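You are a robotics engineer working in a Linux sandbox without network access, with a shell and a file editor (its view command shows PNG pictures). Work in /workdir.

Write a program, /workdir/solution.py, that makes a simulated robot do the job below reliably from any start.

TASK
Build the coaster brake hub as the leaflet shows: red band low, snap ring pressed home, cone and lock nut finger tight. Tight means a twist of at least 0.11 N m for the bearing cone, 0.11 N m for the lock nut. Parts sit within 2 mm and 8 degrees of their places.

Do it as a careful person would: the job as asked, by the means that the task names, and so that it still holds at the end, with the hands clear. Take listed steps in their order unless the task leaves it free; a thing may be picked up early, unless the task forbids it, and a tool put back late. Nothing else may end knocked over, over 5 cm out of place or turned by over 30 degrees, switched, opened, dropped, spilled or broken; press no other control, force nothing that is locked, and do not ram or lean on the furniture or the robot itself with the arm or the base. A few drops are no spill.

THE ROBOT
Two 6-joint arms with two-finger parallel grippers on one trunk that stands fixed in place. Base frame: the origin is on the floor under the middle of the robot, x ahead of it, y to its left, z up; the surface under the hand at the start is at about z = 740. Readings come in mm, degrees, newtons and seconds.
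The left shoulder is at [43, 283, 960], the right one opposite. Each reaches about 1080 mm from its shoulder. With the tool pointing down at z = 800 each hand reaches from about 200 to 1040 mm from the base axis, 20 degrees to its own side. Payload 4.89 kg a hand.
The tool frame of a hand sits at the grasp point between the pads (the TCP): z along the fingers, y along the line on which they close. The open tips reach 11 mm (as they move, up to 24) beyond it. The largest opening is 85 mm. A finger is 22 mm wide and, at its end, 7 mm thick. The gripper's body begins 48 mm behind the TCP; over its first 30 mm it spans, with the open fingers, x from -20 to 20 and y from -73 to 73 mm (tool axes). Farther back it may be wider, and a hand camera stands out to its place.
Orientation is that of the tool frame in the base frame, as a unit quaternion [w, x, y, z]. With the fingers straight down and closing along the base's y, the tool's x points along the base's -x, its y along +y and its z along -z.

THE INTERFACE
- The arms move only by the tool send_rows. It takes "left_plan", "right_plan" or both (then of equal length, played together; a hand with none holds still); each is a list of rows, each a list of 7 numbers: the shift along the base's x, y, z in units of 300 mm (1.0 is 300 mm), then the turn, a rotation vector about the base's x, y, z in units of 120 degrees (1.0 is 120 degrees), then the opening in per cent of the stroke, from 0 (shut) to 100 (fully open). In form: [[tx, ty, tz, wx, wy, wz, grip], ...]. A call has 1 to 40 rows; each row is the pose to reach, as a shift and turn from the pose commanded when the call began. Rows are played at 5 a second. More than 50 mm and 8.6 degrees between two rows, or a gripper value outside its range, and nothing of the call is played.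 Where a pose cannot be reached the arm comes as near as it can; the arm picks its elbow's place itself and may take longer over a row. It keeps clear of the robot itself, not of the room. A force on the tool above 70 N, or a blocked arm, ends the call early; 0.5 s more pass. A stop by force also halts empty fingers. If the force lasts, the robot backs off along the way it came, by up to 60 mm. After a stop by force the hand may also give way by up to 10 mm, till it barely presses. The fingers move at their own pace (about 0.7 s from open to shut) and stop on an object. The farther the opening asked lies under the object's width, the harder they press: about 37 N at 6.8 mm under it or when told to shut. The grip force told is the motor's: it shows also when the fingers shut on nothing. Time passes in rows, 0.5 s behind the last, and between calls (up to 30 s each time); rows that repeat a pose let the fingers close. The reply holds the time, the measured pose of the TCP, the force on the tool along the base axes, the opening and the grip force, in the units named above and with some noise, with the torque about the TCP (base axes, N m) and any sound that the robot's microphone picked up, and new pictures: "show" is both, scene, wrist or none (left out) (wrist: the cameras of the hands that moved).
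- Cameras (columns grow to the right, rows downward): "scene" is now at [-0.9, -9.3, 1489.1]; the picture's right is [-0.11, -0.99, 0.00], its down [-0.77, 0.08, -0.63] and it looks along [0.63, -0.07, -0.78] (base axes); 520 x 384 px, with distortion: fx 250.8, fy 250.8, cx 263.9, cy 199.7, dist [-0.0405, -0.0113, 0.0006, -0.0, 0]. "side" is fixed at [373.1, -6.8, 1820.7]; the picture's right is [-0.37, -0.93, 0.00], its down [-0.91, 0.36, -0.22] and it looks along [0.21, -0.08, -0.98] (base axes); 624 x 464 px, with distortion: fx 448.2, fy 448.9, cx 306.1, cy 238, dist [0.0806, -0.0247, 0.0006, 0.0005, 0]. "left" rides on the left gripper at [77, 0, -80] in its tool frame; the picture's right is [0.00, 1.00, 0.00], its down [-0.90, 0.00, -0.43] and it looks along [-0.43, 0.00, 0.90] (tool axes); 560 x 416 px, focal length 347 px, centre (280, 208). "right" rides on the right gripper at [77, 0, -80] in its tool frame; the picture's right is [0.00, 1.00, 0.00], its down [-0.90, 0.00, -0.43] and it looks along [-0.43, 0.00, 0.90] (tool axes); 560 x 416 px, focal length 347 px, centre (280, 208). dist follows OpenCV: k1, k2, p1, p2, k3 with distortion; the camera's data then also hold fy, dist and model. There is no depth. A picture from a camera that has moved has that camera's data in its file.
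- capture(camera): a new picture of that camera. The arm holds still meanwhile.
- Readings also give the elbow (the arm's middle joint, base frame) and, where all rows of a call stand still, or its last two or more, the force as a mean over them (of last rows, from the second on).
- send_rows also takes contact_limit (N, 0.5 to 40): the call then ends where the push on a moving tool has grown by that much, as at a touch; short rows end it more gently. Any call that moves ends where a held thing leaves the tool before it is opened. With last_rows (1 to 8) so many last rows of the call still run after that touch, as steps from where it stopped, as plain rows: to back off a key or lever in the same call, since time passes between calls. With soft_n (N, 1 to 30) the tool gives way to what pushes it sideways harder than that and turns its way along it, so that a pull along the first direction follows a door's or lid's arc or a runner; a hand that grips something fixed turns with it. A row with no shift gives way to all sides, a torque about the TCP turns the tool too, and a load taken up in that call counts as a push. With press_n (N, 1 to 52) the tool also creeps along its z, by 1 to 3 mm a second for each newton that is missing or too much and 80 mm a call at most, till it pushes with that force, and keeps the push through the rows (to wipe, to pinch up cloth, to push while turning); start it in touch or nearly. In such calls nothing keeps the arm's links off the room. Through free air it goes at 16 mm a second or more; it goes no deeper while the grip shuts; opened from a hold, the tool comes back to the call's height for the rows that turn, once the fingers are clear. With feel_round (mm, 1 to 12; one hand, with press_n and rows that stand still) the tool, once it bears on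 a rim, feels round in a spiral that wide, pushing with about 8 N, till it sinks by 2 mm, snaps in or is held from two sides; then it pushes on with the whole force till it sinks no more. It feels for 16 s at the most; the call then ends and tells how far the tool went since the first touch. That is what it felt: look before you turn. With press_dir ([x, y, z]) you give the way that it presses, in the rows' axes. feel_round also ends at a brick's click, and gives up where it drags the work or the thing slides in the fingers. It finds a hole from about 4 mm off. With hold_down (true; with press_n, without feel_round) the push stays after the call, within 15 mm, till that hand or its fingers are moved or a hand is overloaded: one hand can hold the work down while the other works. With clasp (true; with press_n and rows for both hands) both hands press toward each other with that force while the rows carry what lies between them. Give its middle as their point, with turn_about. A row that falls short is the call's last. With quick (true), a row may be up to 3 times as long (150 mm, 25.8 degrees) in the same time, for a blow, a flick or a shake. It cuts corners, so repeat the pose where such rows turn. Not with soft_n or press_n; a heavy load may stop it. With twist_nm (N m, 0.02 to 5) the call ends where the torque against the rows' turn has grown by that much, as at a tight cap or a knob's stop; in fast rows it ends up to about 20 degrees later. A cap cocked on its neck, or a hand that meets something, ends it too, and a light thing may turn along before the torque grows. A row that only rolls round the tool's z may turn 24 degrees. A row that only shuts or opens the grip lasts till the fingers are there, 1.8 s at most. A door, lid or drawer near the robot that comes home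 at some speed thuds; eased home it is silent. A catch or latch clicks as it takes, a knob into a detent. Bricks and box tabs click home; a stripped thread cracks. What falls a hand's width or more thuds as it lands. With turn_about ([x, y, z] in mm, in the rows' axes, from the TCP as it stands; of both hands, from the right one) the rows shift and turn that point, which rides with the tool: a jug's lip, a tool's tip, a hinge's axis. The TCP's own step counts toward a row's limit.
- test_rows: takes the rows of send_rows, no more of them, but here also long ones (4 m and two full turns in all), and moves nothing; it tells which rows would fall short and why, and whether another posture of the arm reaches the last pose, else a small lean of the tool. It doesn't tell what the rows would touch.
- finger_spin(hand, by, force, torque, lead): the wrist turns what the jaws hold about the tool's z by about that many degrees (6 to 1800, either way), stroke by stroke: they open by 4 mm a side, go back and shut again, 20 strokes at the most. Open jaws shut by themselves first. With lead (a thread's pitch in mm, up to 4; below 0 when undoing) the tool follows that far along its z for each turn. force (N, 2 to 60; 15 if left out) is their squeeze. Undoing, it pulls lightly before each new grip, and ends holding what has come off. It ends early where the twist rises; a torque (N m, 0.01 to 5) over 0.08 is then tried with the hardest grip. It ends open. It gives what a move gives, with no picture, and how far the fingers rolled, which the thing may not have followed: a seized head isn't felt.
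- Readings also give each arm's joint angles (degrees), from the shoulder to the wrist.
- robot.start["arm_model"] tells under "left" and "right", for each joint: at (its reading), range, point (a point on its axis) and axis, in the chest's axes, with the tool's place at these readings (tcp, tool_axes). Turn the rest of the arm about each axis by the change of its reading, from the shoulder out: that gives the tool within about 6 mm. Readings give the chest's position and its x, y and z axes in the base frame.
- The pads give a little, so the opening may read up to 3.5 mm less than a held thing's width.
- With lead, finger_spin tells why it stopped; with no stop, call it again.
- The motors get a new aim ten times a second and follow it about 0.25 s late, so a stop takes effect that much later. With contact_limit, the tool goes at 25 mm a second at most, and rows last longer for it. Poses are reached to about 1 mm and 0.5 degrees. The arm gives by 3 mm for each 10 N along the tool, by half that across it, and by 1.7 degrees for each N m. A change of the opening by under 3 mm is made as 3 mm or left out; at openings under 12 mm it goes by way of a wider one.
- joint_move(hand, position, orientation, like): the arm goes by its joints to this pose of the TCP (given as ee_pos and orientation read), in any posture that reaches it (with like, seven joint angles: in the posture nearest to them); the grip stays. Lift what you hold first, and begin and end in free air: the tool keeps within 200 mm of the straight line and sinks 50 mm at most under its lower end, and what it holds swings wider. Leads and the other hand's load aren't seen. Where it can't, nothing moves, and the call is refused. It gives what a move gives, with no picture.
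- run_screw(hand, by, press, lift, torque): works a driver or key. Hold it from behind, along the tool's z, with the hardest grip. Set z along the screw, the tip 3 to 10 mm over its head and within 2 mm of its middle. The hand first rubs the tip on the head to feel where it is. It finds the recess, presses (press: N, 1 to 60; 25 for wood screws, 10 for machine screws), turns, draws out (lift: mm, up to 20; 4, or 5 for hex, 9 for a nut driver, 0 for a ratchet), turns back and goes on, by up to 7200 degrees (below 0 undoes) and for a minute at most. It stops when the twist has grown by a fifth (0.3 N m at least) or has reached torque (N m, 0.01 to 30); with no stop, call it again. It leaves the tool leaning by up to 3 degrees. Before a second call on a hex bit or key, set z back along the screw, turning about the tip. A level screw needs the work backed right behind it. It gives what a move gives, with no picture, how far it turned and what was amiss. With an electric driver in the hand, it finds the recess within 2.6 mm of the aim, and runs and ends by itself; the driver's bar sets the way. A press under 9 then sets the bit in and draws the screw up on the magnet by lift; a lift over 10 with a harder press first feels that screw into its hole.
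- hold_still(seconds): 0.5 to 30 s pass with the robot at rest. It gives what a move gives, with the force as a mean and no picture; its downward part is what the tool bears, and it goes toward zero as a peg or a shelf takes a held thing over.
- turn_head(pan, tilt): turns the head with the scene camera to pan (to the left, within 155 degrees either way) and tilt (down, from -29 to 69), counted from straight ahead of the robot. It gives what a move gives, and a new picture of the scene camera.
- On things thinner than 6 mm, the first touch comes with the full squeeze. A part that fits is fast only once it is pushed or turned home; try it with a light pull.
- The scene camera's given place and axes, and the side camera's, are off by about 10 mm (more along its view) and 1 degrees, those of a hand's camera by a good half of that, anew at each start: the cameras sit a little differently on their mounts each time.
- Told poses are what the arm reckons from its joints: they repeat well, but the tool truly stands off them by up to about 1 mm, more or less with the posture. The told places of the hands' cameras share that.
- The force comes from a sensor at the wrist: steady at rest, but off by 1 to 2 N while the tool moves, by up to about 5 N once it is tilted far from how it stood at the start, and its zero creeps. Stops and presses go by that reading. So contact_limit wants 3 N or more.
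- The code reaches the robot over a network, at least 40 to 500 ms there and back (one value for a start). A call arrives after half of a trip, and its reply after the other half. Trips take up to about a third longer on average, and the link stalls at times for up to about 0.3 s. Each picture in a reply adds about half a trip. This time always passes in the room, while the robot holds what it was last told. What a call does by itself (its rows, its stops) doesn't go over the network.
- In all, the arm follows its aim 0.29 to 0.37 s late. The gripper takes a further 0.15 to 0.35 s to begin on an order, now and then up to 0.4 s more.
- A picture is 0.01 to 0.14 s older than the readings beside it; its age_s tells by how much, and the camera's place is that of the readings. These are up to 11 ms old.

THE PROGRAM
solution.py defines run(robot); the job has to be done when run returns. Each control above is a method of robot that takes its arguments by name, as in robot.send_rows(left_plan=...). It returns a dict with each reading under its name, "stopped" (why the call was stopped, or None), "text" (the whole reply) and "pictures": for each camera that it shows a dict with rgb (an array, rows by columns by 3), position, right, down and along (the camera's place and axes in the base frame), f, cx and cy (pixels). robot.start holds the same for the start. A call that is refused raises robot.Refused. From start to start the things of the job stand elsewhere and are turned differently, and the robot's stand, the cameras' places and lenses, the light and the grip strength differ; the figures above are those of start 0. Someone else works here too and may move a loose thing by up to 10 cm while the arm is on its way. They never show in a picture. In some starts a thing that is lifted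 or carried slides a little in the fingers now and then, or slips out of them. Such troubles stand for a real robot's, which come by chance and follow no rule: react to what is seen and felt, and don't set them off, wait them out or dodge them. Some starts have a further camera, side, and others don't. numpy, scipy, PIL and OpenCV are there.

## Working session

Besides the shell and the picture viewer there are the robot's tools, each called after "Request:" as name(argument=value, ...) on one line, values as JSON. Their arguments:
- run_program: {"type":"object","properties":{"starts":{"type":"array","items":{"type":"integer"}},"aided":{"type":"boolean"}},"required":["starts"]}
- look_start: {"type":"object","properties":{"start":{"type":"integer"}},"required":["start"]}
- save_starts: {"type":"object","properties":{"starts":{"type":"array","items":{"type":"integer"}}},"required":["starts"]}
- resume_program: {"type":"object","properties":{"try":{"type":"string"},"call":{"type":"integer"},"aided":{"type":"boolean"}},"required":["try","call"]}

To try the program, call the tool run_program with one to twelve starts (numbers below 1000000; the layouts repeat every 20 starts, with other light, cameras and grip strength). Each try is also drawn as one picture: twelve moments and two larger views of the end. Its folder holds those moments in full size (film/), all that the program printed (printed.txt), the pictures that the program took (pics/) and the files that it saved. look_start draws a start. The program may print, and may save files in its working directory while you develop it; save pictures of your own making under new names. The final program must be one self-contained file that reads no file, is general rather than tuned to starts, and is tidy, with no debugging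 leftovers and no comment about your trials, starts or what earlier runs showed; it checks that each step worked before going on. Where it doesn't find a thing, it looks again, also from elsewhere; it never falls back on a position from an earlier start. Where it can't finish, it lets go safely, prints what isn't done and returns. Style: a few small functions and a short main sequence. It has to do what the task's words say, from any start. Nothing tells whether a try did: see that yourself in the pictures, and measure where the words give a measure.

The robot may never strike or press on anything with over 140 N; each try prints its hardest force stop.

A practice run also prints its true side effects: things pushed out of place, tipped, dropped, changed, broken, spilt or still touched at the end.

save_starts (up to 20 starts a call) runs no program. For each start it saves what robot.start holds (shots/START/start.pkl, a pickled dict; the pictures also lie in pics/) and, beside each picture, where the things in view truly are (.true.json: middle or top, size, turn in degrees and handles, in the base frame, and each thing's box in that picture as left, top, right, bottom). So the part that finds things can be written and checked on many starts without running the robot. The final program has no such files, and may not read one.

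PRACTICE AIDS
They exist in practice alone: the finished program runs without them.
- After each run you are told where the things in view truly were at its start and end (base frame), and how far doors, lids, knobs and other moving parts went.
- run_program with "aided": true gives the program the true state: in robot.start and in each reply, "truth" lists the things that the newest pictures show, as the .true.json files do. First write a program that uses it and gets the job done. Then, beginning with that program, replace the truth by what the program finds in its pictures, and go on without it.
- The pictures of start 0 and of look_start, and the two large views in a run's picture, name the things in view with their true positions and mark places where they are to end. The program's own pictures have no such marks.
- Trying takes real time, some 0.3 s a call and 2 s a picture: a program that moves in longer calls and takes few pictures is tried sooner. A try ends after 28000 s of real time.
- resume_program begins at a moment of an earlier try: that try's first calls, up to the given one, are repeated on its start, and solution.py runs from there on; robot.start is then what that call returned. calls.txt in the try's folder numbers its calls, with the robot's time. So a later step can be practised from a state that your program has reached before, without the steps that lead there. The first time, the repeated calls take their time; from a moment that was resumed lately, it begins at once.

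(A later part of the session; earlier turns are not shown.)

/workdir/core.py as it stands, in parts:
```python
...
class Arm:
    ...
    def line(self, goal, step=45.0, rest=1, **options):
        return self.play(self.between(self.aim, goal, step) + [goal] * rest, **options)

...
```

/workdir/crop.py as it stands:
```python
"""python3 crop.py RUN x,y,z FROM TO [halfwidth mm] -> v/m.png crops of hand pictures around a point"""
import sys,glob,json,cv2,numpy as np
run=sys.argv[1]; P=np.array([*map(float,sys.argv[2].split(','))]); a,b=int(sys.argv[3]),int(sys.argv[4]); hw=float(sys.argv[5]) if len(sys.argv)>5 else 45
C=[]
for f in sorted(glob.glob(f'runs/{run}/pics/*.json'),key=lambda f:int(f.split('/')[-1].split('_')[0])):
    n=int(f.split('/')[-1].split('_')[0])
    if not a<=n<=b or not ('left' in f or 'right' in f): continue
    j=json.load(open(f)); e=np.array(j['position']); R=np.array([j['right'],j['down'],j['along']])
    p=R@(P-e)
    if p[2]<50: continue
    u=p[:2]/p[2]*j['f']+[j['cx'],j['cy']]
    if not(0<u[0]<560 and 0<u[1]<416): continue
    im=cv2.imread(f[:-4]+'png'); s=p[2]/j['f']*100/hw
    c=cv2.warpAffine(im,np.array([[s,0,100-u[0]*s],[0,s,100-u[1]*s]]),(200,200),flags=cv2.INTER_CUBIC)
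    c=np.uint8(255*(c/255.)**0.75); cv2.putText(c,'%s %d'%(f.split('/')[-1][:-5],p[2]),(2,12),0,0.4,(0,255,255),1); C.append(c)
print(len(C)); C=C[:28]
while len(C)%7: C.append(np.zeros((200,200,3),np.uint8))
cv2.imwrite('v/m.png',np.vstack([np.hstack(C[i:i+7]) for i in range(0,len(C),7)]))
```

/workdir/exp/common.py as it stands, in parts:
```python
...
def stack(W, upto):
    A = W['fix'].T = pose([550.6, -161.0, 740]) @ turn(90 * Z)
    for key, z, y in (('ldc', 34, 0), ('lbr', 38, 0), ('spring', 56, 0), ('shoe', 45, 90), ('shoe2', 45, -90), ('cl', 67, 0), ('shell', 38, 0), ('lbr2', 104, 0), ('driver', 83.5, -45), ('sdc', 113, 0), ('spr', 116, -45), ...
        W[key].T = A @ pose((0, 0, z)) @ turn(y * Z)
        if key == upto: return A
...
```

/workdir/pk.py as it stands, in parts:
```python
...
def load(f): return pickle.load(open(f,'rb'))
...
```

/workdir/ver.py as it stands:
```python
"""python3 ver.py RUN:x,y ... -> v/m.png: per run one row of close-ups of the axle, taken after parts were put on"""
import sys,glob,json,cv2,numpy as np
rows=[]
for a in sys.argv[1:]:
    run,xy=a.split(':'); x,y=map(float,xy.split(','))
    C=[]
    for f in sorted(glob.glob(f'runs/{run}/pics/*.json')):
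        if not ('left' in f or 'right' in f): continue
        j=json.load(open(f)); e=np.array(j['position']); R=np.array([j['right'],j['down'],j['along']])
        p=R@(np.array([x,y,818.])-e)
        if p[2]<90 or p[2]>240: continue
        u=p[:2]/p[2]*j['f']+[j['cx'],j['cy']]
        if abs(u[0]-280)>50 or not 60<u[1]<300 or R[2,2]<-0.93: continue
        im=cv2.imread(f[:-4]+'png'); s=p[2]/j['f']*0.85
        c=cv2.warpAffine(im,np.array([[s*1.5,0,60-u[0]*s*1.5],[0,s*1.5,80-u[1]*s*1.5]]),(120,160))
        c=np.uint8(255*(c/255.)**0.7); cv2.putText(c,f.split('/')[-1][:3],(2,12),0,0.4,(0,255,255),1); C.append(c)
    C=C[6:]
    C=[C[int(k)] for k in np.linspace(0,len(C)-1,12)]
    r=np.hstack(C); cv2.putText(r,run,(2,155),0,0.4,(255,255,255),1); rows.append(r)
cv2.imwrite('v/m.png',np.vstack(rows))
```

Request:
run_program(starts=[148,149,150,151,152,153])

```text
start 148: the program ran to its end; ended at 1714 s after 615 calls; force stops 0; side effects: none; picture: runs/071_start148/film.png
truly, at the start (base frame, mm): large dust cover middle [497.0, 81.0, 764.0], turned -73.0 degrees; large ball ring middle [472.0, 168.0, 765.0], turned -73.0 degrees; clutch spring middle [667.0, -224.0, 759.0], turned -168.0 degrees; brake shoe middle [713.0, -252.0, 747.0], turned -64.0 degrees; brake shoe middle [553.0, -311.0, 765.0], turned 58.0 degrees; clutch cone middle [778.0, -49.0, 752.0], turned 168.0 degrees; hub shell middle [691.0, -61.0, 775.0], turned -10.0 degrees; large ball ring middle [636.0, 212.0, 765.0], turned -73.0 degrees; driver middle [539.0, -33.0, 760.0], turned -36.0 degrees; small dust cover middle [534.0, 275.0, 763.0], turned -73.0 degrees; hub sprocket middle [588.0, 109.0, 765.0], turned -73.0 degrees; small ball ring middle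 [558.0, 193.0, 764.0], turned -73.0 degrees; snap ring middle [447.0, 249.0, 764.0], turned -73.0 degrees; bearing cone middle [810.0, -117.0, 745.0], turned 96.0 degrees; lock nut middle [551.0, -428.0, 762.0], turned -64.0 degrees; hub parts board middle [601.0, -331.0, 754.0], turned -64.0 degrees
truly, at the end (base frame, mm): large dust cover middle [600.0, -110.0, 776.0], turned -151.0 degrees; large ball ring middle [601.0, -111.0, 781.0], turned -42.0 degrees; clutch spring middle [600.0, -110.0, 803.0], turned -78.0 degrees; brake shoe middle [610.0, -110.0, 798.0], turned -90.0 degrees; brake shoe middle [591.0, -111.0, 798.0], turned 91.0 degrees; clutch cone middle [600.0, -110.0, 819.0], turned -131.0 degrees; hub shell middle [601.0, -110.0, 813.0], turned -21.0 degrees; large ball ring middle [601.0, -111.0, 847.0], turned -91.0 degrees; driver middle [601.0, -110.0, 844.0], turned -53.0 degrees; small dust cover middle [600.0, -110.0, 855.0], turned -119.0 degrees; hub sprocket middle [601.0, -110.0, 858.0], turned -53.0 degrees; small ball ring middle [600.0, -111.0, 863.0], turned -91.0 degrees; snap ring middle [601.0, -110.0, 861.0], turned -76.0 degrees; bearing cone middle [600.0, -110.0, 872.0], turned 97.0 degrees; lock nut middle [600.0, -110.0, 882.0], turned -15.0 degrees
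The hub is built.

start 149: the program ran to its end; ended at 1699 s after 647 calls; force stops 0; side effects: none; picture: runs/071_start149/film.png
truly, at the start (base frame, mm): large dust cover middle [630.0, 177.0, 764.0], turned -92.0 degrees; large ball ring middle [633.0, 267.0, 765.0], turned -92.0 degrees; clutch spring middle [582.0, 36.0, 747.0], turned -152.0 degrees; brake shoe middle [831.0, 89.0, 753.0], turned 161.0 degrees; brake shoe middle [566.0, -107.0, 753.0], turned -122.0 degrees; clutch cone middle [847.0, -20.0, 752.0], turned 2.0 degrees; hub shell middle [696.0, -376.0, 769.0], turned 178.0 degrees; large ball ring middle [803.0, 257.0, 765.0], turned -92.0 degrees; driver middle [887.0, -176.0, 772.0], turned 80.0 degrees; small dust cover middle [725.0, 349.0, 763.0], turned -92.0 degrees; hub sprocket middle [725.0, 174.0, 765.0], turned -92.0 degrees; small ball ring middle [723.0, 264.0, 764.0], turned -92.0 degrees; snap ring middle [635.0, 352.0, 764.0], turned -92.0 degrees; bearing cone middle [558.0, -198.0, 745.0], turned 55.0 degrees; lock nut middle [667.0, -235.0, 762.0], turned -99.0 degrees; hub parts board middle [764.0, -185.0, 754.0], turned -99.0 degrees
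truly, at the end (base frame, mm): large dust cover middle [650.0, 39.0, 776.0], turned -121.0 degrees; large ball ring middle [650.0, 40.0, 781.0], turned -101.0 degrees; clutch spring middle [649.0, 40.0, 803.0], turned 103.0 degrees; brake shoe middle [641.0, 40.0, 798.0], turned 92.0 degrees; brake shoe middle [660.0, 40.0, 798.0], turned -91.0 degrees; clutch cone middle [650.0, 40.0, 819.0], turned -104.0 degrees; hub shell middle [650.0, 40.0, 813.0], turned 112.0 degrees; large ball ring middle [650.0, 40.0, 847.0], turned -104.0 degrees; driver middle [651.0, 40.0, 844.0], turned 95.0 degrees; small dust cover middle [651.0, 40.0, 855.0], turned -104.0 degrees; hub sprocket middle [651.0, 40.0, 858.0], turned -146.0 degrees; small ball ring middle [651.0, 40.0, 863.0], turned -106.0 degrees; snap ring middle [651.0, 40.0, 861.0], turned -105.0 degrees; bearing cone middle [650.0, 40.0, 872.0], turned 42.0 degrees; lock nut middle [650.0, 40.0, 882.0], turned -61.0 degrees
Trouble: the bearing cone is not between the fingers.
The hub is built.

start 150: the program ran to its end; ended at 1588 s after 656 calls; force stops 0; side effects: none; picture: runs/071_start150/film.png
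truly, at the start (base frame, mm): large dust cover middle [609.0, 228.0, 764.0], turned -66.0 degrees; large ball ring middle [572.0, 311.0, 765.0], turned -66.0 degrees; clutch spring middle [517.0, 53.0, 747.0], turned 31.0 degrees; brake shoe middle [549.0, -43.0, 753.0], turned 139.0 degrees; brake shoe middle [489.0, -102.0, 747.0], turned -7.0 degrees; clutch cone middle [749.0, 32.0, 752.0], turned 68.0 degrees; hub shell middle [656.0, 25.0, 778.0], turned 47.0 degrees; large ball ring middle [730.0, 375.0, 765.0], turned -66.0 degrees; driver middle [689.0, -306.0, 760.0], turned 110.0 degrees; small dust cover middle [620.0, 425.0, 763.0], turned -66.0 degrees; hub sprocket middle [696.0, 267.0, 765.0], turned -66.0 degrees; small ball ring middle [655.0, 347.0, 764.0], turned -66.0 degrees; snap ring middle [538.0, 389.0, 764.0], turned -66.0 degrees; bearing cone middle [550.0, -197.0, 757.0], turned -18.0 degrees; lock nut middle [496.0, -315.0, 762.0], turned -71.0 degrees; hub parts board middle [558.0, -225.0, 754.0], turned -71.0 degrees
truly, at the end (base frame, mm): large dust cover middle [600.0, 40.0, 776.0], turned 163.0 degrees; large ball ring middle [600.0, 40.0, 781.0], turned -165.0 degrees; clutch spring middle [600.0, 41.0, 803.0], turned -73.0 degrees; brake shoe middle [609.0, 40.0, 798.0], turned -90.0 degrees; brake shoe middle [590.0, 40.0, 798.0], turned 92.0 degrees; clutch cone middle [600.0, 41.0, 819.0], turned -2.0 degrees; hub shell middle [601.0, 41.0, 813.0], turned 15.0 degrees; large ball ring middle [601.0, 41.0, 847.0], turned -109.0 degrees; driver middle [600.0, 40.0, 844.0], turned 135.0 degrees; small dust cover middle [600.0, 41.0, 855.0], turned -119.0 degrees; hub sprocket middle [601.0, 40.0, 858.0], turned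 -105.0 degrees; small ball ring middle [601.0, 41.0, 863.0], turned -59.0 degrees; snap ring middle [600.0, 40.0, 861.0], turned -119.0 degrees; bearing cone middle [600.0, 40.0, 872.0], turned -1.0 degrees; lock nut middle [600.0, 40.0, 882.0], turned -60.0 degrees
The hub is built.

start 151: the program ran to its end; ended at 1689 s after 662 calls; force stops 0; side effects: none; picture: runs/071_start151/film.png
truly, at the start (base frame, mm): large dust cover middle [551.0, 9.0, 764.0], turned -63.0 degrees; large ball ring middle [510.0, 90.0, 765.0], turned -63.0 degrees; clutch spring middle [571.0, -486.0, 759.0], turned -80.0 degrees; brake shoe middle [485.0, -114.0, 753.0], turned 95.0 degrees; brake shoe middle [485.0, -441.0, 753.0], turned -3.0 degrees; clutch cone middle [537.0, -161.0, 752.0], turned -16.0 degrees; hub shell middle [784.0, -142.0, 775.0], turned 146.0 degrees; large ball ring middle [663.0, 163.0, 765.0], turned -63.0 degrees; driver middle [752.0, -219.0, 760.0], turned -171.0 degrees; small dust cover middle [551.0, 206.0, 763.0], turned -63.0 degrees; hub sprocket middle [635.0, 53.0, 765.0], turned -63.0 degrees; small ball ring middle [590.0, 131.0, 764.0], turned -63.0 degrees; snap ring middle [471.0, 165.0, 764.0], turned -63.0 degrees; bearing cone middle [570.0, -352.0, 757.0], turned 9.0 degrees; lock nut middle [535.0, -455.0, 762.0], turned -110.0 degrees; ring board middle [584.0, 125.0, 753.0], turned -63.0 degrees
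truly, at the end (base frame, mm): large dust cover middle [601.0, -161.0, 776.0], turned -135.0 degrees; large ball ring middle [601.0, -161.0, 781.0], turned -27.0 degrees; brake shoe middle [609.0, -161.0, 798.0], turned -91.0 degrees; brake shoe middle [591.0, -161.0, 798.0], turned 91.0 degrees; clutch cone middle [600.0, -161.0, 819.0], turned -16.0 degrees; hub shell middle [601.0, -161.0, 813.0], turned 148.0 degrees; large ball ring middle [601.0, -161.0, 847.0], turned -88.0 degrees; driver middle [600.0, -161.0, 844.0], turned -159.0 degrees; small dust cover middle [600.0, -161.0, 855.0], turned -117.0 degrees; hub sprocket middle [600.0, -161.0, 858.0], turned -39.0 degrees; small ball ring middle [600.0, -161.0, 863.0], turned -89.0 degrees; snap ring middle [600.0, -161.0, 861.0], turned -74.0 degrees; bearing cone middle [600.0, -160.0, 872.0], turned -5.0 degrees; lock nut middle [600.0, -160.0, 882.0], turned -75.0 degrees
Trouble: the clutch spring is not between the fingers.
The hub is built.

start 152: the program ran to its end; ended at 1525 s after 628 calls; force stops 0; side effects: none; picture: runs/071_start152/film.png
truly, at the start (base frame, mm): large dust cover middle [642.0, 144.0, 764.0], turned -85.0 degrees; large ball ring middle [635.0, 234.0, 765.0], turned -85.0 degrees; clutch spring middle [523.0, -84.0, 747.0], turned 65.0 degrees; brake shoe middle [589.0, -148.0, 753.0], turned 157.0 degrees; brake shoe middle [503.0, -173.0, 753.0], turned -149.0 degrees; clutch cone middle [501.0, -127.0, 752.0], turned 164.0 degrees; hub shell middle [706.0, -238.0, 787.0], turned 78.0 degrees; large ball ring middle [804.0, 243.0, 765.0], turned -85.0 degrees; driver middle [717.0, -10.0, 760.0], turned 157.0 degrees; small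 dust cover middle [717.0, 326.0, 763.0], turned -85.0 degrees; hub sprocket middle [737.0, 152.0, 765.0], turned -85.0 degrees; small ball ring middle [724.0, 242.0, 764.0], turned -85.0 degrees; snap ring middle [628.0, 319.0, 764.0], turned -85.0 degrees; bearing cone middle [597.0, -239.0, 757.0], turned -56.0 degrees; lock nut middle [575.0, -340.0, 762.0], turned -90.0 degrees; hub parts board middle [663.0, -275.0, 754.0], turned -90.0 degrees
truly, at the end (base frame, mm): large dust cover middle [601.0, -60.0, 776.0], turned -121.0 degrees; large ball ring middle [601.0, -60.0, 781.0], turned -164.0 degrees; clutch spring middle [601.0, -60.0, 803.0], turned 140.0 degrees; brake shoe middle [591.0, -59.0, 798.0], turned 88.0 degrees; brake shoe middle [610.0, -59.0, 798.0], turned -86.0 degrees; clutch cone middle [600.0, -60.0, 819.0], turned 179.0 degrees; hub shell middle [601.0, -60.0, 813.0], turned 95.0 degrees; large ball ring middle [601.0, -60.0, 847.0], turned -108.0 degrees; driver middle [601.0, -60.0, 844.0], turned 147.0 degrees; small dust cover middle [601.0, -60.0, 855.0], turned -120.0 degrees; hub sprocket middle [601.0, -61.0, 858.0], turned -93.0 degrees; small ball ring middle [600.0, -60.0, 863.0], turned -120.0 degrees; snap ring middle [601.0, -60.0, 861.0], turned -120.0 degrees; bearing cone middle [600.0, -60.0, 872.0], turned -41.0 degrees; lock nut middle [600.0, -60.0, 882.0], turned -74.0 degrees
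The hub is built.

start 153: the program ran to its end; ended at 2165 s after 814 calls; force stops 0; side effects: none; picture: runs/071_start153/film.png
truly, at the start (base frame, mm): large dust cover middle [570.0, 109.0, 764.0], turned -80.0 degrees; large ball ring middle [555.0, 197.0, 765.0], turned -80.0 degrees; clutch spring middle [432.0, 95.0, 747.0], turned 43.0 degrees; brake shoe middle [536.0, -104.0, 759.0], turned -10.0 degrees; brake shoe middle [478.0, -362.0, 747.0], turned -78.0 degrees; clutch cone middle [748.0, -127.0, 752.0], turned -164.0 degrees; hub shell middle [635.0, -347.0, 787.0], turned -38.0 degrees; large ball ring middle [723.0, 221.0, 765.0], turned -80.0 degrees; driver middle [440.0, -233.0, 760.0], turned -60.0 degrees; small dust cover middle [629.0, 296.0, 763.0], turned -80.0 degrees; hub sprocket middle [663.0, 125.0, 765.0], turned -80.0 degrees; small ball ring middle [643.0, 212.0, 764.0], turned -80.0 degrees; snap ring middle [540.0, 281.0, 764.0], turned -80.0 degrees; bearing cone middle [779.0, -328.0, 745.0], turned 172.0 degrees; lock nut middle [540.0, -387.0, 762.0], turned -88.0 degrees; hub parts board middle [625.0, -319.0, 754.0], turned -88.0 degrees
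truly, at the end (base frame, mm): large dust cover middle [550.0, -60.0, 776.0], turned -106.0 degrees; large ball ring middle [551.0, -60.0, 781.0], turned -75.0 degrees; clutch spring middle [550.0, -60.0, 803.0], turned 46.0 degrees; brake shoe middle [541.0, -61.0, 798.0], turned 91.0 degrees; brake shoe middle [560.0, -60.0, 798.0], turned -89.0 degrees; clutch cone middle [550.0, -60.0, 819.0], turned -104.0 degrees; hub shell middle [551.0, -61.0, 813.0], turned -8.0 degrees; large ball ring middle [550.0, -61.0, 847.0], turned -107.0 degrees; driver middle [551.0, -61.0, 844.0], turned -36.0 degrees; hub sprocket middle [551.0, -61.0, 858.0], turned -156.0 degrees; small ball ring middle [551.0, -61.0, 863.0], turned -139.0 degrees; snap ring middle [551.0, -61.0, 861.0], turned -29.0 degrees; bearing cone middle [550.0, -60.0, 872.0], turned -40.0 degrees; lock nut middle [550.0, -60.0, 882.0], turned -59.0 degrees
Trouble: the bearing cone does not take the thread this way up.
The hub is built.
```

```bash
cd /workdir && md5sum solution.py final_069.py && python3 ver.py 071_start148:600,-110 071_start149:650,40 071_start150:600,40 071_start151:600,-160 071_start152:600,-60 071_start153:550,-60 && cp v/m.png v/a.png; python3 crop.py 071_start153 550,-60,860 440 900 40; cp v/m.png v/b.png; grep -n "finger_spin" runs/071_start153/calls.txt
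```

```text
f85411c960c1ae2e9fa0ea48f9283404  solution.py
f85411c960c1ae2e9fa0ea48f9283404  final_069.py
26
569:569 1226.5 s finger_spin
578:578 1302.4 s finger_spin
585:585 1375.8 s finger_spin
591:591 1447.3 s finger_spin
727:727 1766.1 s finger_spin
736:736 1835.4 s finger_spin
742:742 1860.4 s finger_spin
779:779 1996.5 s finger_spin
784:784 2067.3 s finger_spin
791:791 2112.4 s finger_spin
795:795 2128.6 s finger_spin
```

View /workdir/v/a.png

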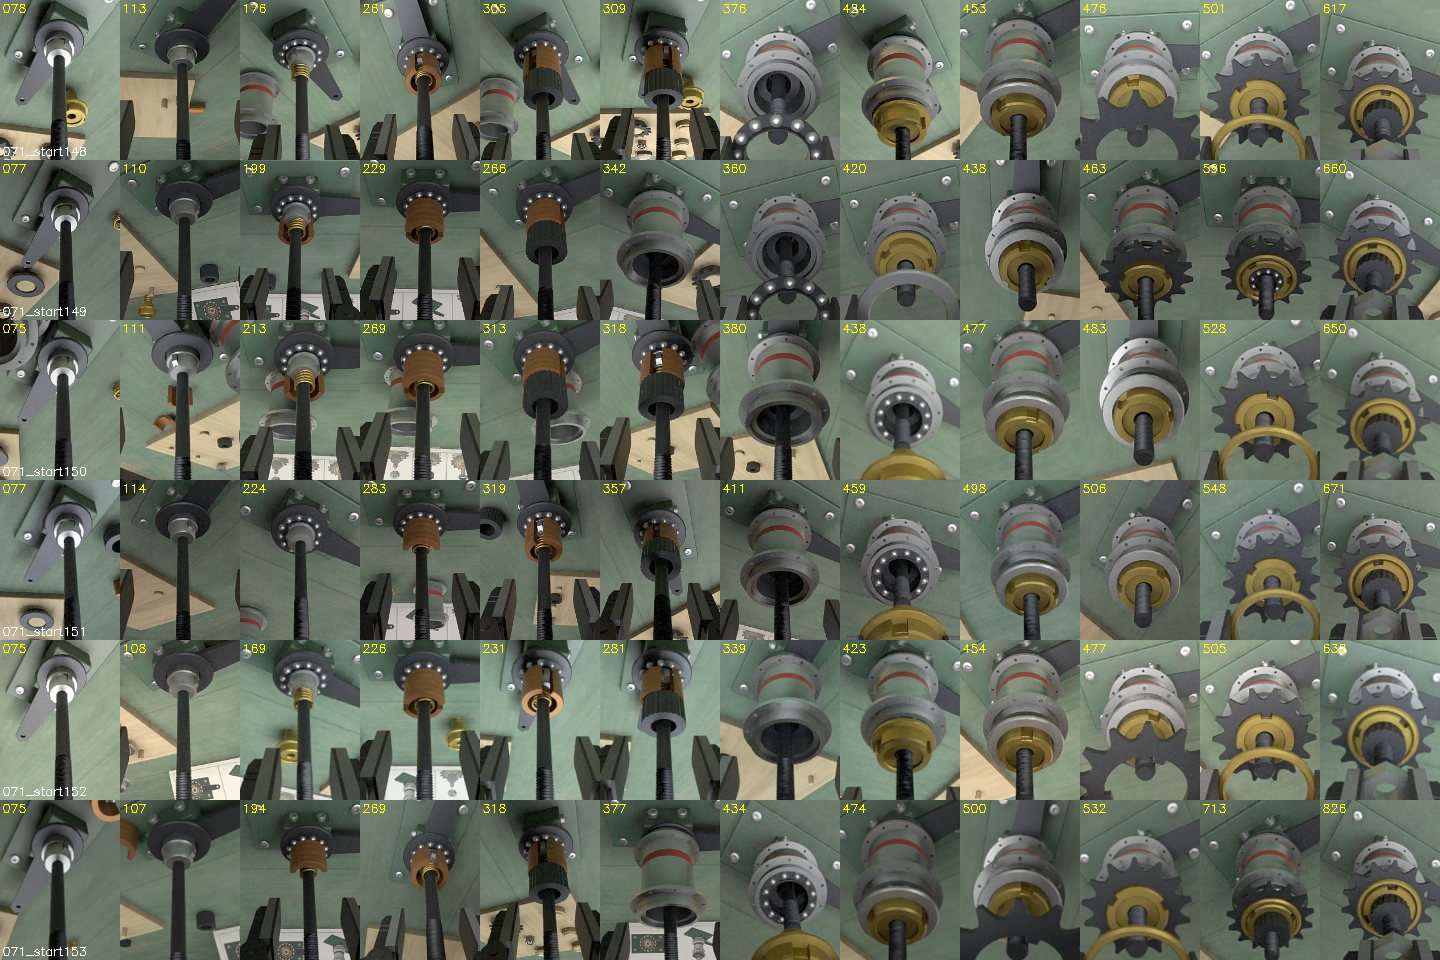

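View /workdir/v/b.png

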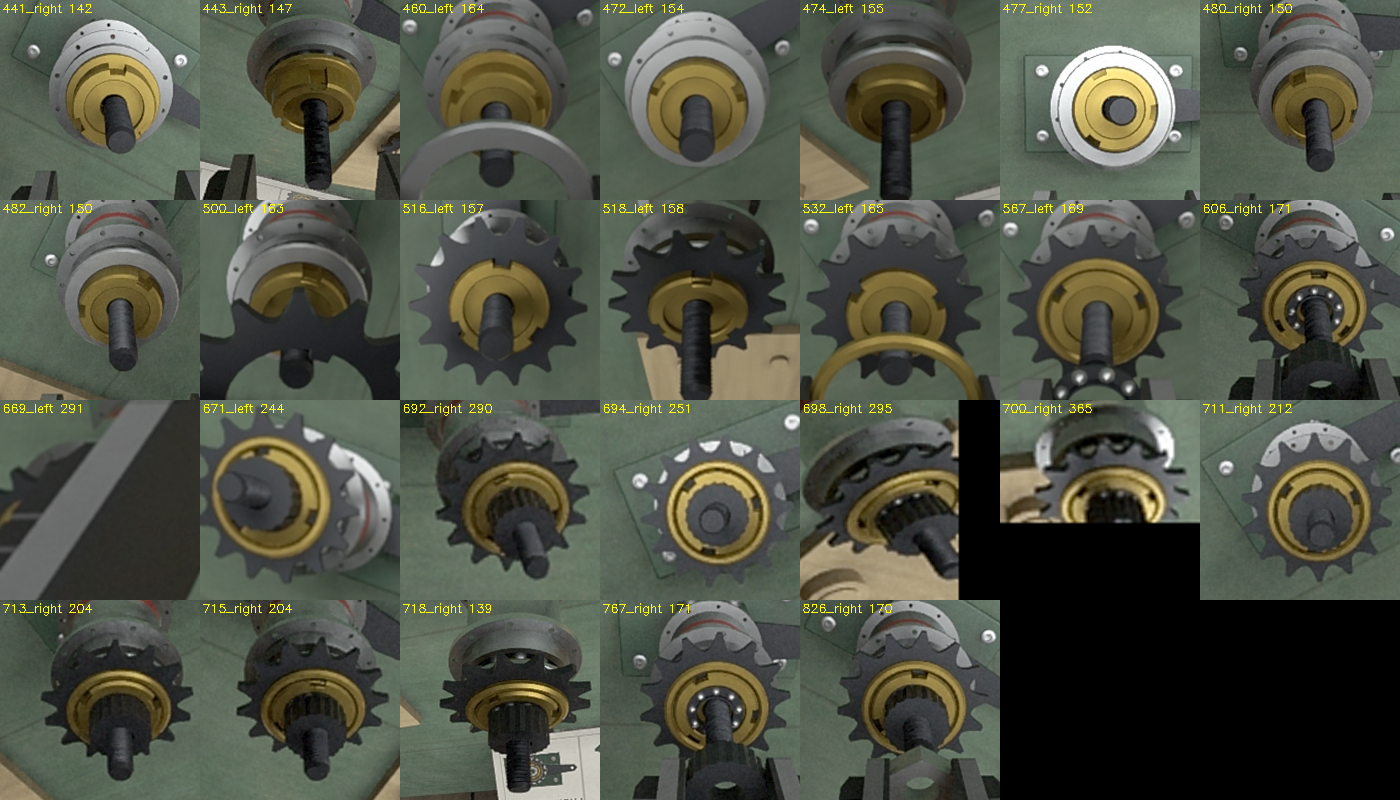

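```bash
cd /workdir; python3 crop.py 069_start134 650,-60,805 172 345 30; cp v/m.png v/a.png; python3 crop.py 069_start135 700,-10,805 180 340 30; cp v/m.png v/b.png; python3 -c "
import cv2,numpy as np
cv2.imwrite('v/m.png',np.vstack([cv2.imread('v/a.png'),cv2.imread('v/b.png')]))"; cat src/f_plan.py | sed -n 1,80p
```

```text
18
14


# ---------------------------------------------------------------- grasps

PITCHES = np.array([14, 28, 42, 52, 64, 77, 90, 135])

# A tool pose in a part's frame; the width between the pads, and the widest that the part is above them; how far the pads
# are from the part's middle, along its axis.
Grasp = collections.namedtuple("Grasp", "T width span lever pitch merit")
# How an arm is to carry a part: the grasp, the part's pose in the tool frame, and its poses at the start and the goal.
Way = collections.namedtuple("Way", "arm grasp held start goal")


@functools.lru_cache(None)
def grasps(kind):
    """The grasps in which only the pads meet the part, the firmest first."""
    found, shape, sides = [], SHAPES[kind], (0,) if kind == "hub sprocket" else (0, 4, -4, 7.5, -7.5)
    for (rank, grip), pitch, side in itertools.product(enumerate(GRIPS[kind]), np.r_[0, PITCHES, -PITCHES], sides):
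        width, low, high, x, frame = grip
        tip, hand, points = tip_reach(width), hand_balls(width + 3), apply(inv(frame), shape.points)
        span = 2 * points[points[:, 2] > high + 0.1, 1].max(initial=width / 2)
        heights = {high - 1.5, (low + high) / 2 if high - low > 7 else high - 1.5}
        for z, yaw in itertools.product(heights, (0, 180) if kind == "brake shoe" else (0,)):
            firmest = 0
            for depth in (1.5, 2.5, 3.5, 5, 7, 10, 14):
                T = hand_pose((x, 0, z), yaw, pitch) @ pose((side, 0, depth - tip))
                line = apply(inv(T), np.linspace((x, 0, low), (x, 0, high), 40))
                margin = np.minimum(11 - abs(line[:, 0]), tip - line[:, 2])
                covered = np.mean(margin > 0.8) * (high - low)
                firm = min(covered / min(high - low, 12), 1) + min(margin.max(), 4.5) / 4.5
                enough = covered > 1.9 and margin.max() > min(high - low, 3.4) - 0.9 and firm > firmest + 0.03
                if enough and (shape.distance(apply(frame @ T, hand[:, :3])) - hand[:, 3]).min() > 0.7:
                    merit = firm - abs(pitch) / 45 - 0.3 * (pitch > 0) - 0.005 * depth - 0.01 * abs(side) - 0.4 * rank
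                    found.append(Grasp(frame @ T, width, span, abs(apply(frame, (x, 0, z))[2] - shape.middle[2]), pitch, merit))
                    firmest = firm
    return sorted(found, key=lambda grasp: -grasp.merit)


def rate(arm, poses, bodies, width, span, enough):
    """Up to 2 for tool poses with enough room, for the fingers to open and on the way up, and with an easy posture.
    Less for those that have not worked, and far below zero for impossible ones."""
    skew = abs(poses[:, 2, 1])
    room = np.where((skew < min(skew.min() + 0.03, 0.45)) & (poses[:, 2, 2] < -0.15), float(enough), 0)
    for height, opening in ((0, span + 2 * enough), (0.6, width), (15, span + 2 * enough), (45, span + 2 * enough)):
        fine = room > 0.3
        if not fine.any():
            return np.full(len(poses), -99.0)
        room[fine] = np.minimum(room[fine], arm.room(pose(height * Z) @ poses[fine], bodies, opening, limit=enough))
    leeway, roll, _ = arm.posture(poses)
    leeway = np.minimum(leeway, arm.posture(pose(70 * Z) @ poses)[0])
    ease = np.interp(leeway, (-10, 10, 30), (-1.5, 0.67, 1)) - abs(roll) / 500 - np.maximum(-arm.sign * poses[:, 1, 3], 0) / 800
    for T in arm.tried:
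        shift, spin = np.linalg.norm((poses - T)[:, :3, 3], axis=1), np.linalg.norm(rotvec(poses @ inv(T)), axis=1)
        ease -= 1.2 * ((shift < 30) & (spin < 18))
    level = np.maximum(angle(poses[:, :3, 2], -Z) - 48, 0) / 15
    return np.where(room > 0.3, room / enough + ease - level - 8 * skew, -99)


def unspun(part):
    """The part's pose; a round part that is tilted is turned about its axis so that its y axis lies level."""
    return part.T @ turn(heading(part.T[2, :2]) * Z) if part.kind not in SPINS and abs(part.T[2, 2]) < 0.999 else part.T


def plan(arms, part, goals, bodies, steepest=180):
    """The best way to carry the part to one of the goals, or None."""
    spins = np.array([turn(a * Z) for a in SPINS.get(part.kind, np.arange(0, 360, 15))])
    start, best, top = unspun(part), None, -50
    for grasp in [grasp for grasp in grasps(part.kind) if abs(grasp.pitch) < steepest]:
        if grasp.merit + 4 < top + 0.15:
            break
        droop = (start[2, 2] < 0.7) * max(grasp.lever - 20, 0) / 10
        for arm in arms:
            at_start = grasp.merit - droop + rate(arm, start @ spins @ grasp.T, bodies, grasp.width, grasp.span, 4.5)
            for k in np.argsort(-at_start)[:2]:
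                if at_start[k] + 2 > top:
                    merit = at_start[k] + rate(arm, np.array(goals) @ spins[k] @ grasp.T, bodies, grasp.width, grasp.span, 1.5)
                    if merit.max() > top:
                        top, best = merit.max(), Way(arm, grasp, inv(spins[k] @ grasp.T), start, goals[merit.argmax()])
    return best
```

View /workdir/v/m.png

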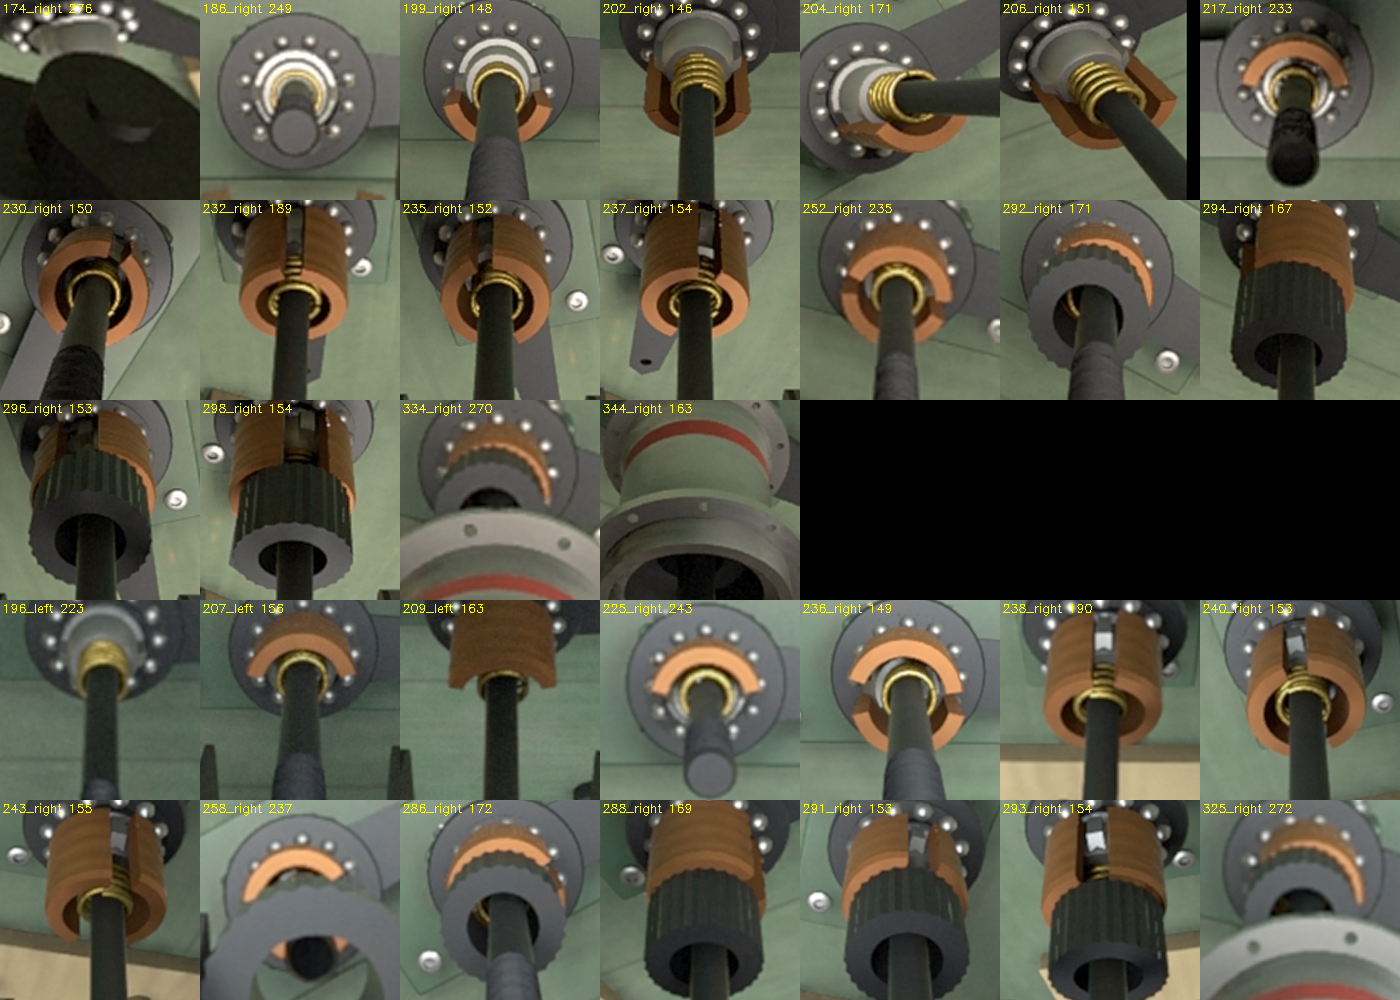

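Request:
save_starts(starts=[153,134])

```text
shots/153: start.pkl, pics/000_scene.true.json, pics/000_right.true.json, pics/000_left.true.json, pics/000_side.true.json
shots/134: start.pkl, pics/000_scene.true.json, pics/000_right.true.json, pics/000_left.true.json, pics/000_side.true.json
```

```bash
cd /workdir && python3 - <<'EOF'
import json,glob
for s in sorted(glob.glob('shots/*'),key=lambda p:int(p.split('/')[1])):
    n=int(s.split('/')[1])
    if n%20 not in (13,14): continue
    seen={}
    for f in glob.glob(s+'/pics/*.true.json'):
        j=json.load(open(f)); j=j if isinstance(j,list) else j.get('things',j)
        for t in j:
            if isinstance(t,dict) and t.get('name') in ('bearing cone','lock nut'): seen[t['name']]={k:t[k] for k in t if k in('centre','yaw','tilt','foot_top_z')}
    print(n,seen)
EOF
python3 - <<'EOF'
import cv2,json,numpy as np
# top-down rectified views of the lugs and shoe ends
C=[]
for run,n,xy,z in (('069_start134',186,(650,-60),790),('069_start134',199,(650,-60),790),('069_start134',217,(650,-60),790),('069_start135',225,(700,-10),790)):
    f=f'/workdir/runs/{run}/pics/{n}_right.'; j=json.load(open(f+'json')); im=cv2.imread(f+'png')
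    g=np.stack(np.meshgrid(np.linspace(-22,22,352),np.linspace(-22,22,352),indexing='ij'),-1)
    P=np.concatenate([g+xy,np.full((352,352,1),z)],-1)
    p=(P-j['position'])@np.array([j['right'],j['down'],j['along']]).T
    u=np.float32(p[...,:2]/p[...,2:]*j['f']+[j['cx'],j['cy']])
    c=cv2.remap(im,u[...,0],u[...,1],cv2.INTER_CUBIC); c=np.uint8(255*(c/255.)**0.7)
    for k in range(0,352,40): cv2.line(c,(0,k),(6,k),(0,255,255),1)
    cv2.putText(c,f'{run} {n} (ticks 5 mm)',(10,12),0,0.4,(0,255,255),1); C.append(c)
cv2.imwrite('/workdir/v/m.png',np.hstack(C))
EOF
ls runs/069_start134
```

```text
13 {'bearing cone': {'centre': [779.0, -328.0, 745.0], 'yaw': 172.0, 'tilt': 180, 'foot_top_z': [740.0, 751.0]}, 'lock nut': {'centre': [540.0, -387.0, 762.0], 'yaw': -88.0, 'tilt': 0, 'foot_top_z': [758.0, 766.0]}}
14 {'bearing cone': {'centre': [779.0, -239.0, 757.0], 'yaw': -92.0, 'tilt': 0, 'foot_top_z': [752.0, 763.0]}, 'lock nut': {'centre': [571.0, -382.0, 762.0], 'yaw': -97.0, 'tilt': 0, 'foot_top_z': [758.0, 766.0]}}
134 {'bearing cone': {'centre': [779.0, -239.0, 757.0], 'yaw': -92.0, 'tilt': 0, 'foot_top_z': [752.0, 763.0]}, 'lock nut': {'centre': [571.0, -382.0, 762.0], 'yaw': -97.0, 'tilt': 0, 'foot_top_z': [758.0, 766.0]}}
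153 {'bearing cone': {'centre': [779.0, -328.0, 745.0], 'yaw': 172.0, 'tilt': 180, 'foot_top_z': [740.0, 751.0]}, 'lock nut': {'centre': [540.0, -387.0, 762.0], 'yaw': -88.0, 'tilt': 0, 'foot_top_z': [758.0, 766.0]}}
calls.txt
film
film.png
pics
printed.txt
solution.py
```

View /workdir/v/m.png

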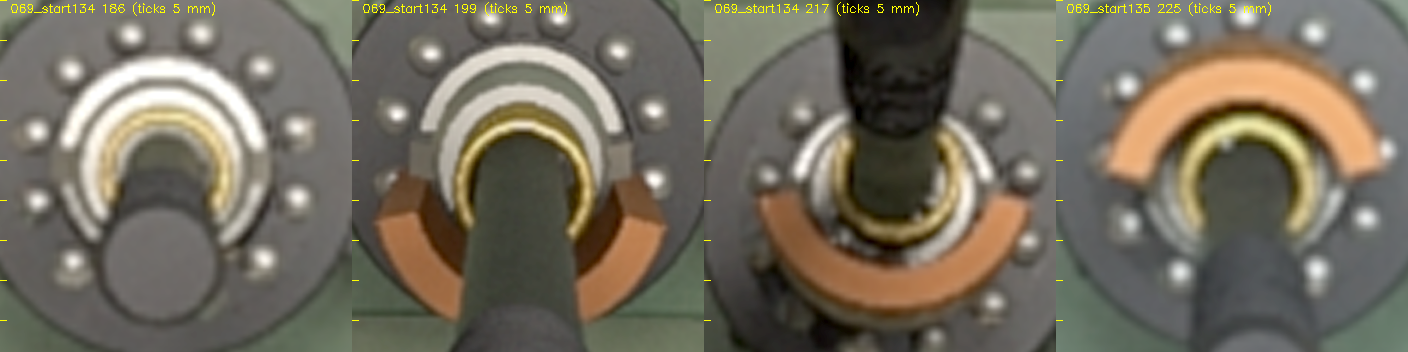

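```bash
cd /workdir && md5sum solution.py runs/069_start134/solution.py runs/070_start147/solution.py runs/071_start153/solution.py && python3 -m py_compile solution.py && python3 lint.py; echo "--- leftovers:"; grep -n -i -E "truth|#dev|note\(|pickle|[^_]open\(|imread|imwrite|start [0-9]|trial run|earlier run|debug|TODO" solution.py; echo "--- comments:"; grep -n "#" solution.py | cut -c1-150; echo "--- prints:"; grep -n "print(" solution.py; echo "--- troubles in the 20 tries:"; cat runs/069_start*/printed.txt runs/070_start*/printed.txt runs/071_start*/printed.txt | sed -E 's/the (left|right) arm was stopped.*left the tool.*/part left the fingers/' | sort | uniq -c; grep -l "left the tool" runs/069_*/printed.txt runs/070_*/printed.txt runs/071_*/printed.txt
```

```text
f85411c960c1ae2e9fa0ea48f9283404  solution.py
f85411c960c1ae2e9fa0ea48f9283404  runs/069_start134/solution.py
f85411c960c1ae2e9fa0ea48f9283404  runs/070_start147/solution.py
f85411c960c1ae2e9fa0ea48f9283404  runs/071_start153/solution.py
undefined set()
attrs never read set()
1868 lines; longest [129, 129, 130, 130, 130] over 140: 0 over 130: 0 over 120: 62
['def shifts_into_open(part, bodies):', '    for shift in shifts_into_open(part, bodies):']
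--- leftovers:
--- comments:
24:# ---------------------------------------------------------------- geometry
206:# ---------------------------------------------------------------- the kit
220:# The parts that have a seat on a board: where that is in the board's frame, and the radius of its pedestal.
259:# A line along which the pads may bear on a part: the width there, its lowest and highest z, its x, and its frame.
280:# The parts whose two ends look different, and the tilts at which a part may lie or lean.
286:# Per material: middles and spreads of log(red / green), log(blue / green) and log(green), all against the table's paint.
298:# ---------------------------------------------------------------- the arms
303:# How far ahead the left arm's links have to stay of the trunk and of the other arm at rest: y, and the least x there.
555:# ---------------------------------------------------------------- pictures
560:# The bright flanks of the open fingers, drawn in the tool's y and z.
751:# ---------------------------------------------------------------- finding things
1044:# ---------------------------------------------------------------- grasps
1048:# A tool pose in a part's frame; the width between the pads, and the widest that the part is above them; how far the pads
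1049:# are from the part's middle, along its axis.
1051:# How an arm is to carry a part: the grasp, the part's pose in the tool frame, and its poses at the start and the goal.
1171:# ---------------------------------------------------------------- looking and fetching
1173:# Hand poses from which an arm sees its side of the table: x, y, yaw (both mirrored for the right arm) and pitch.
1176:BAND_PITCHES = (22, 34)  # from these the camera sees past the flange onto the shell's band
1496:# ---------------------------------------------------------------- building
1498:FREE_ROLL = 3400  # degrees: clearly more than the cone or the nut needs to run down its thread
1678:# A part and the height of its seat over the table; how it is put on, how far above the seat it is let go, and how far
1679:# above that its tight fit begins; what has to be done first, and what then.
--- prints:
1856:            print("Trouble: %s." % trouble)
1867:    print("Not done: %s." % ", ".join(left) if left else "The hub is built.")
--- troubles in the 20 tries:
     20 The hub is built.
     11 Trouble: part left the fingers
      1 Trouble: the bearing cone does not take the thread this way up.
      1 Trouble: the bearing cone is not between the fingers.
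      1 Trouble: the brake shoe is no longer where it was.
      2 Trouble: the clutch spring is no longer where it was.
      1 Trouble: the clutch spring is not between the fingers.
      1 Trouble: the driver is no longer where it was.
      1 Trouble: the large ball ring does not go down.
      1 Trouble: the large dust cover does not go down.
      1 Trouble: the red band is not low.
runs/069_start139/printed.txt
runs/069_start141/printed.txt
runs/070_start142/printed.txt
runs/070_start145/printed.txt
runs/070_start146/printed.txt
```

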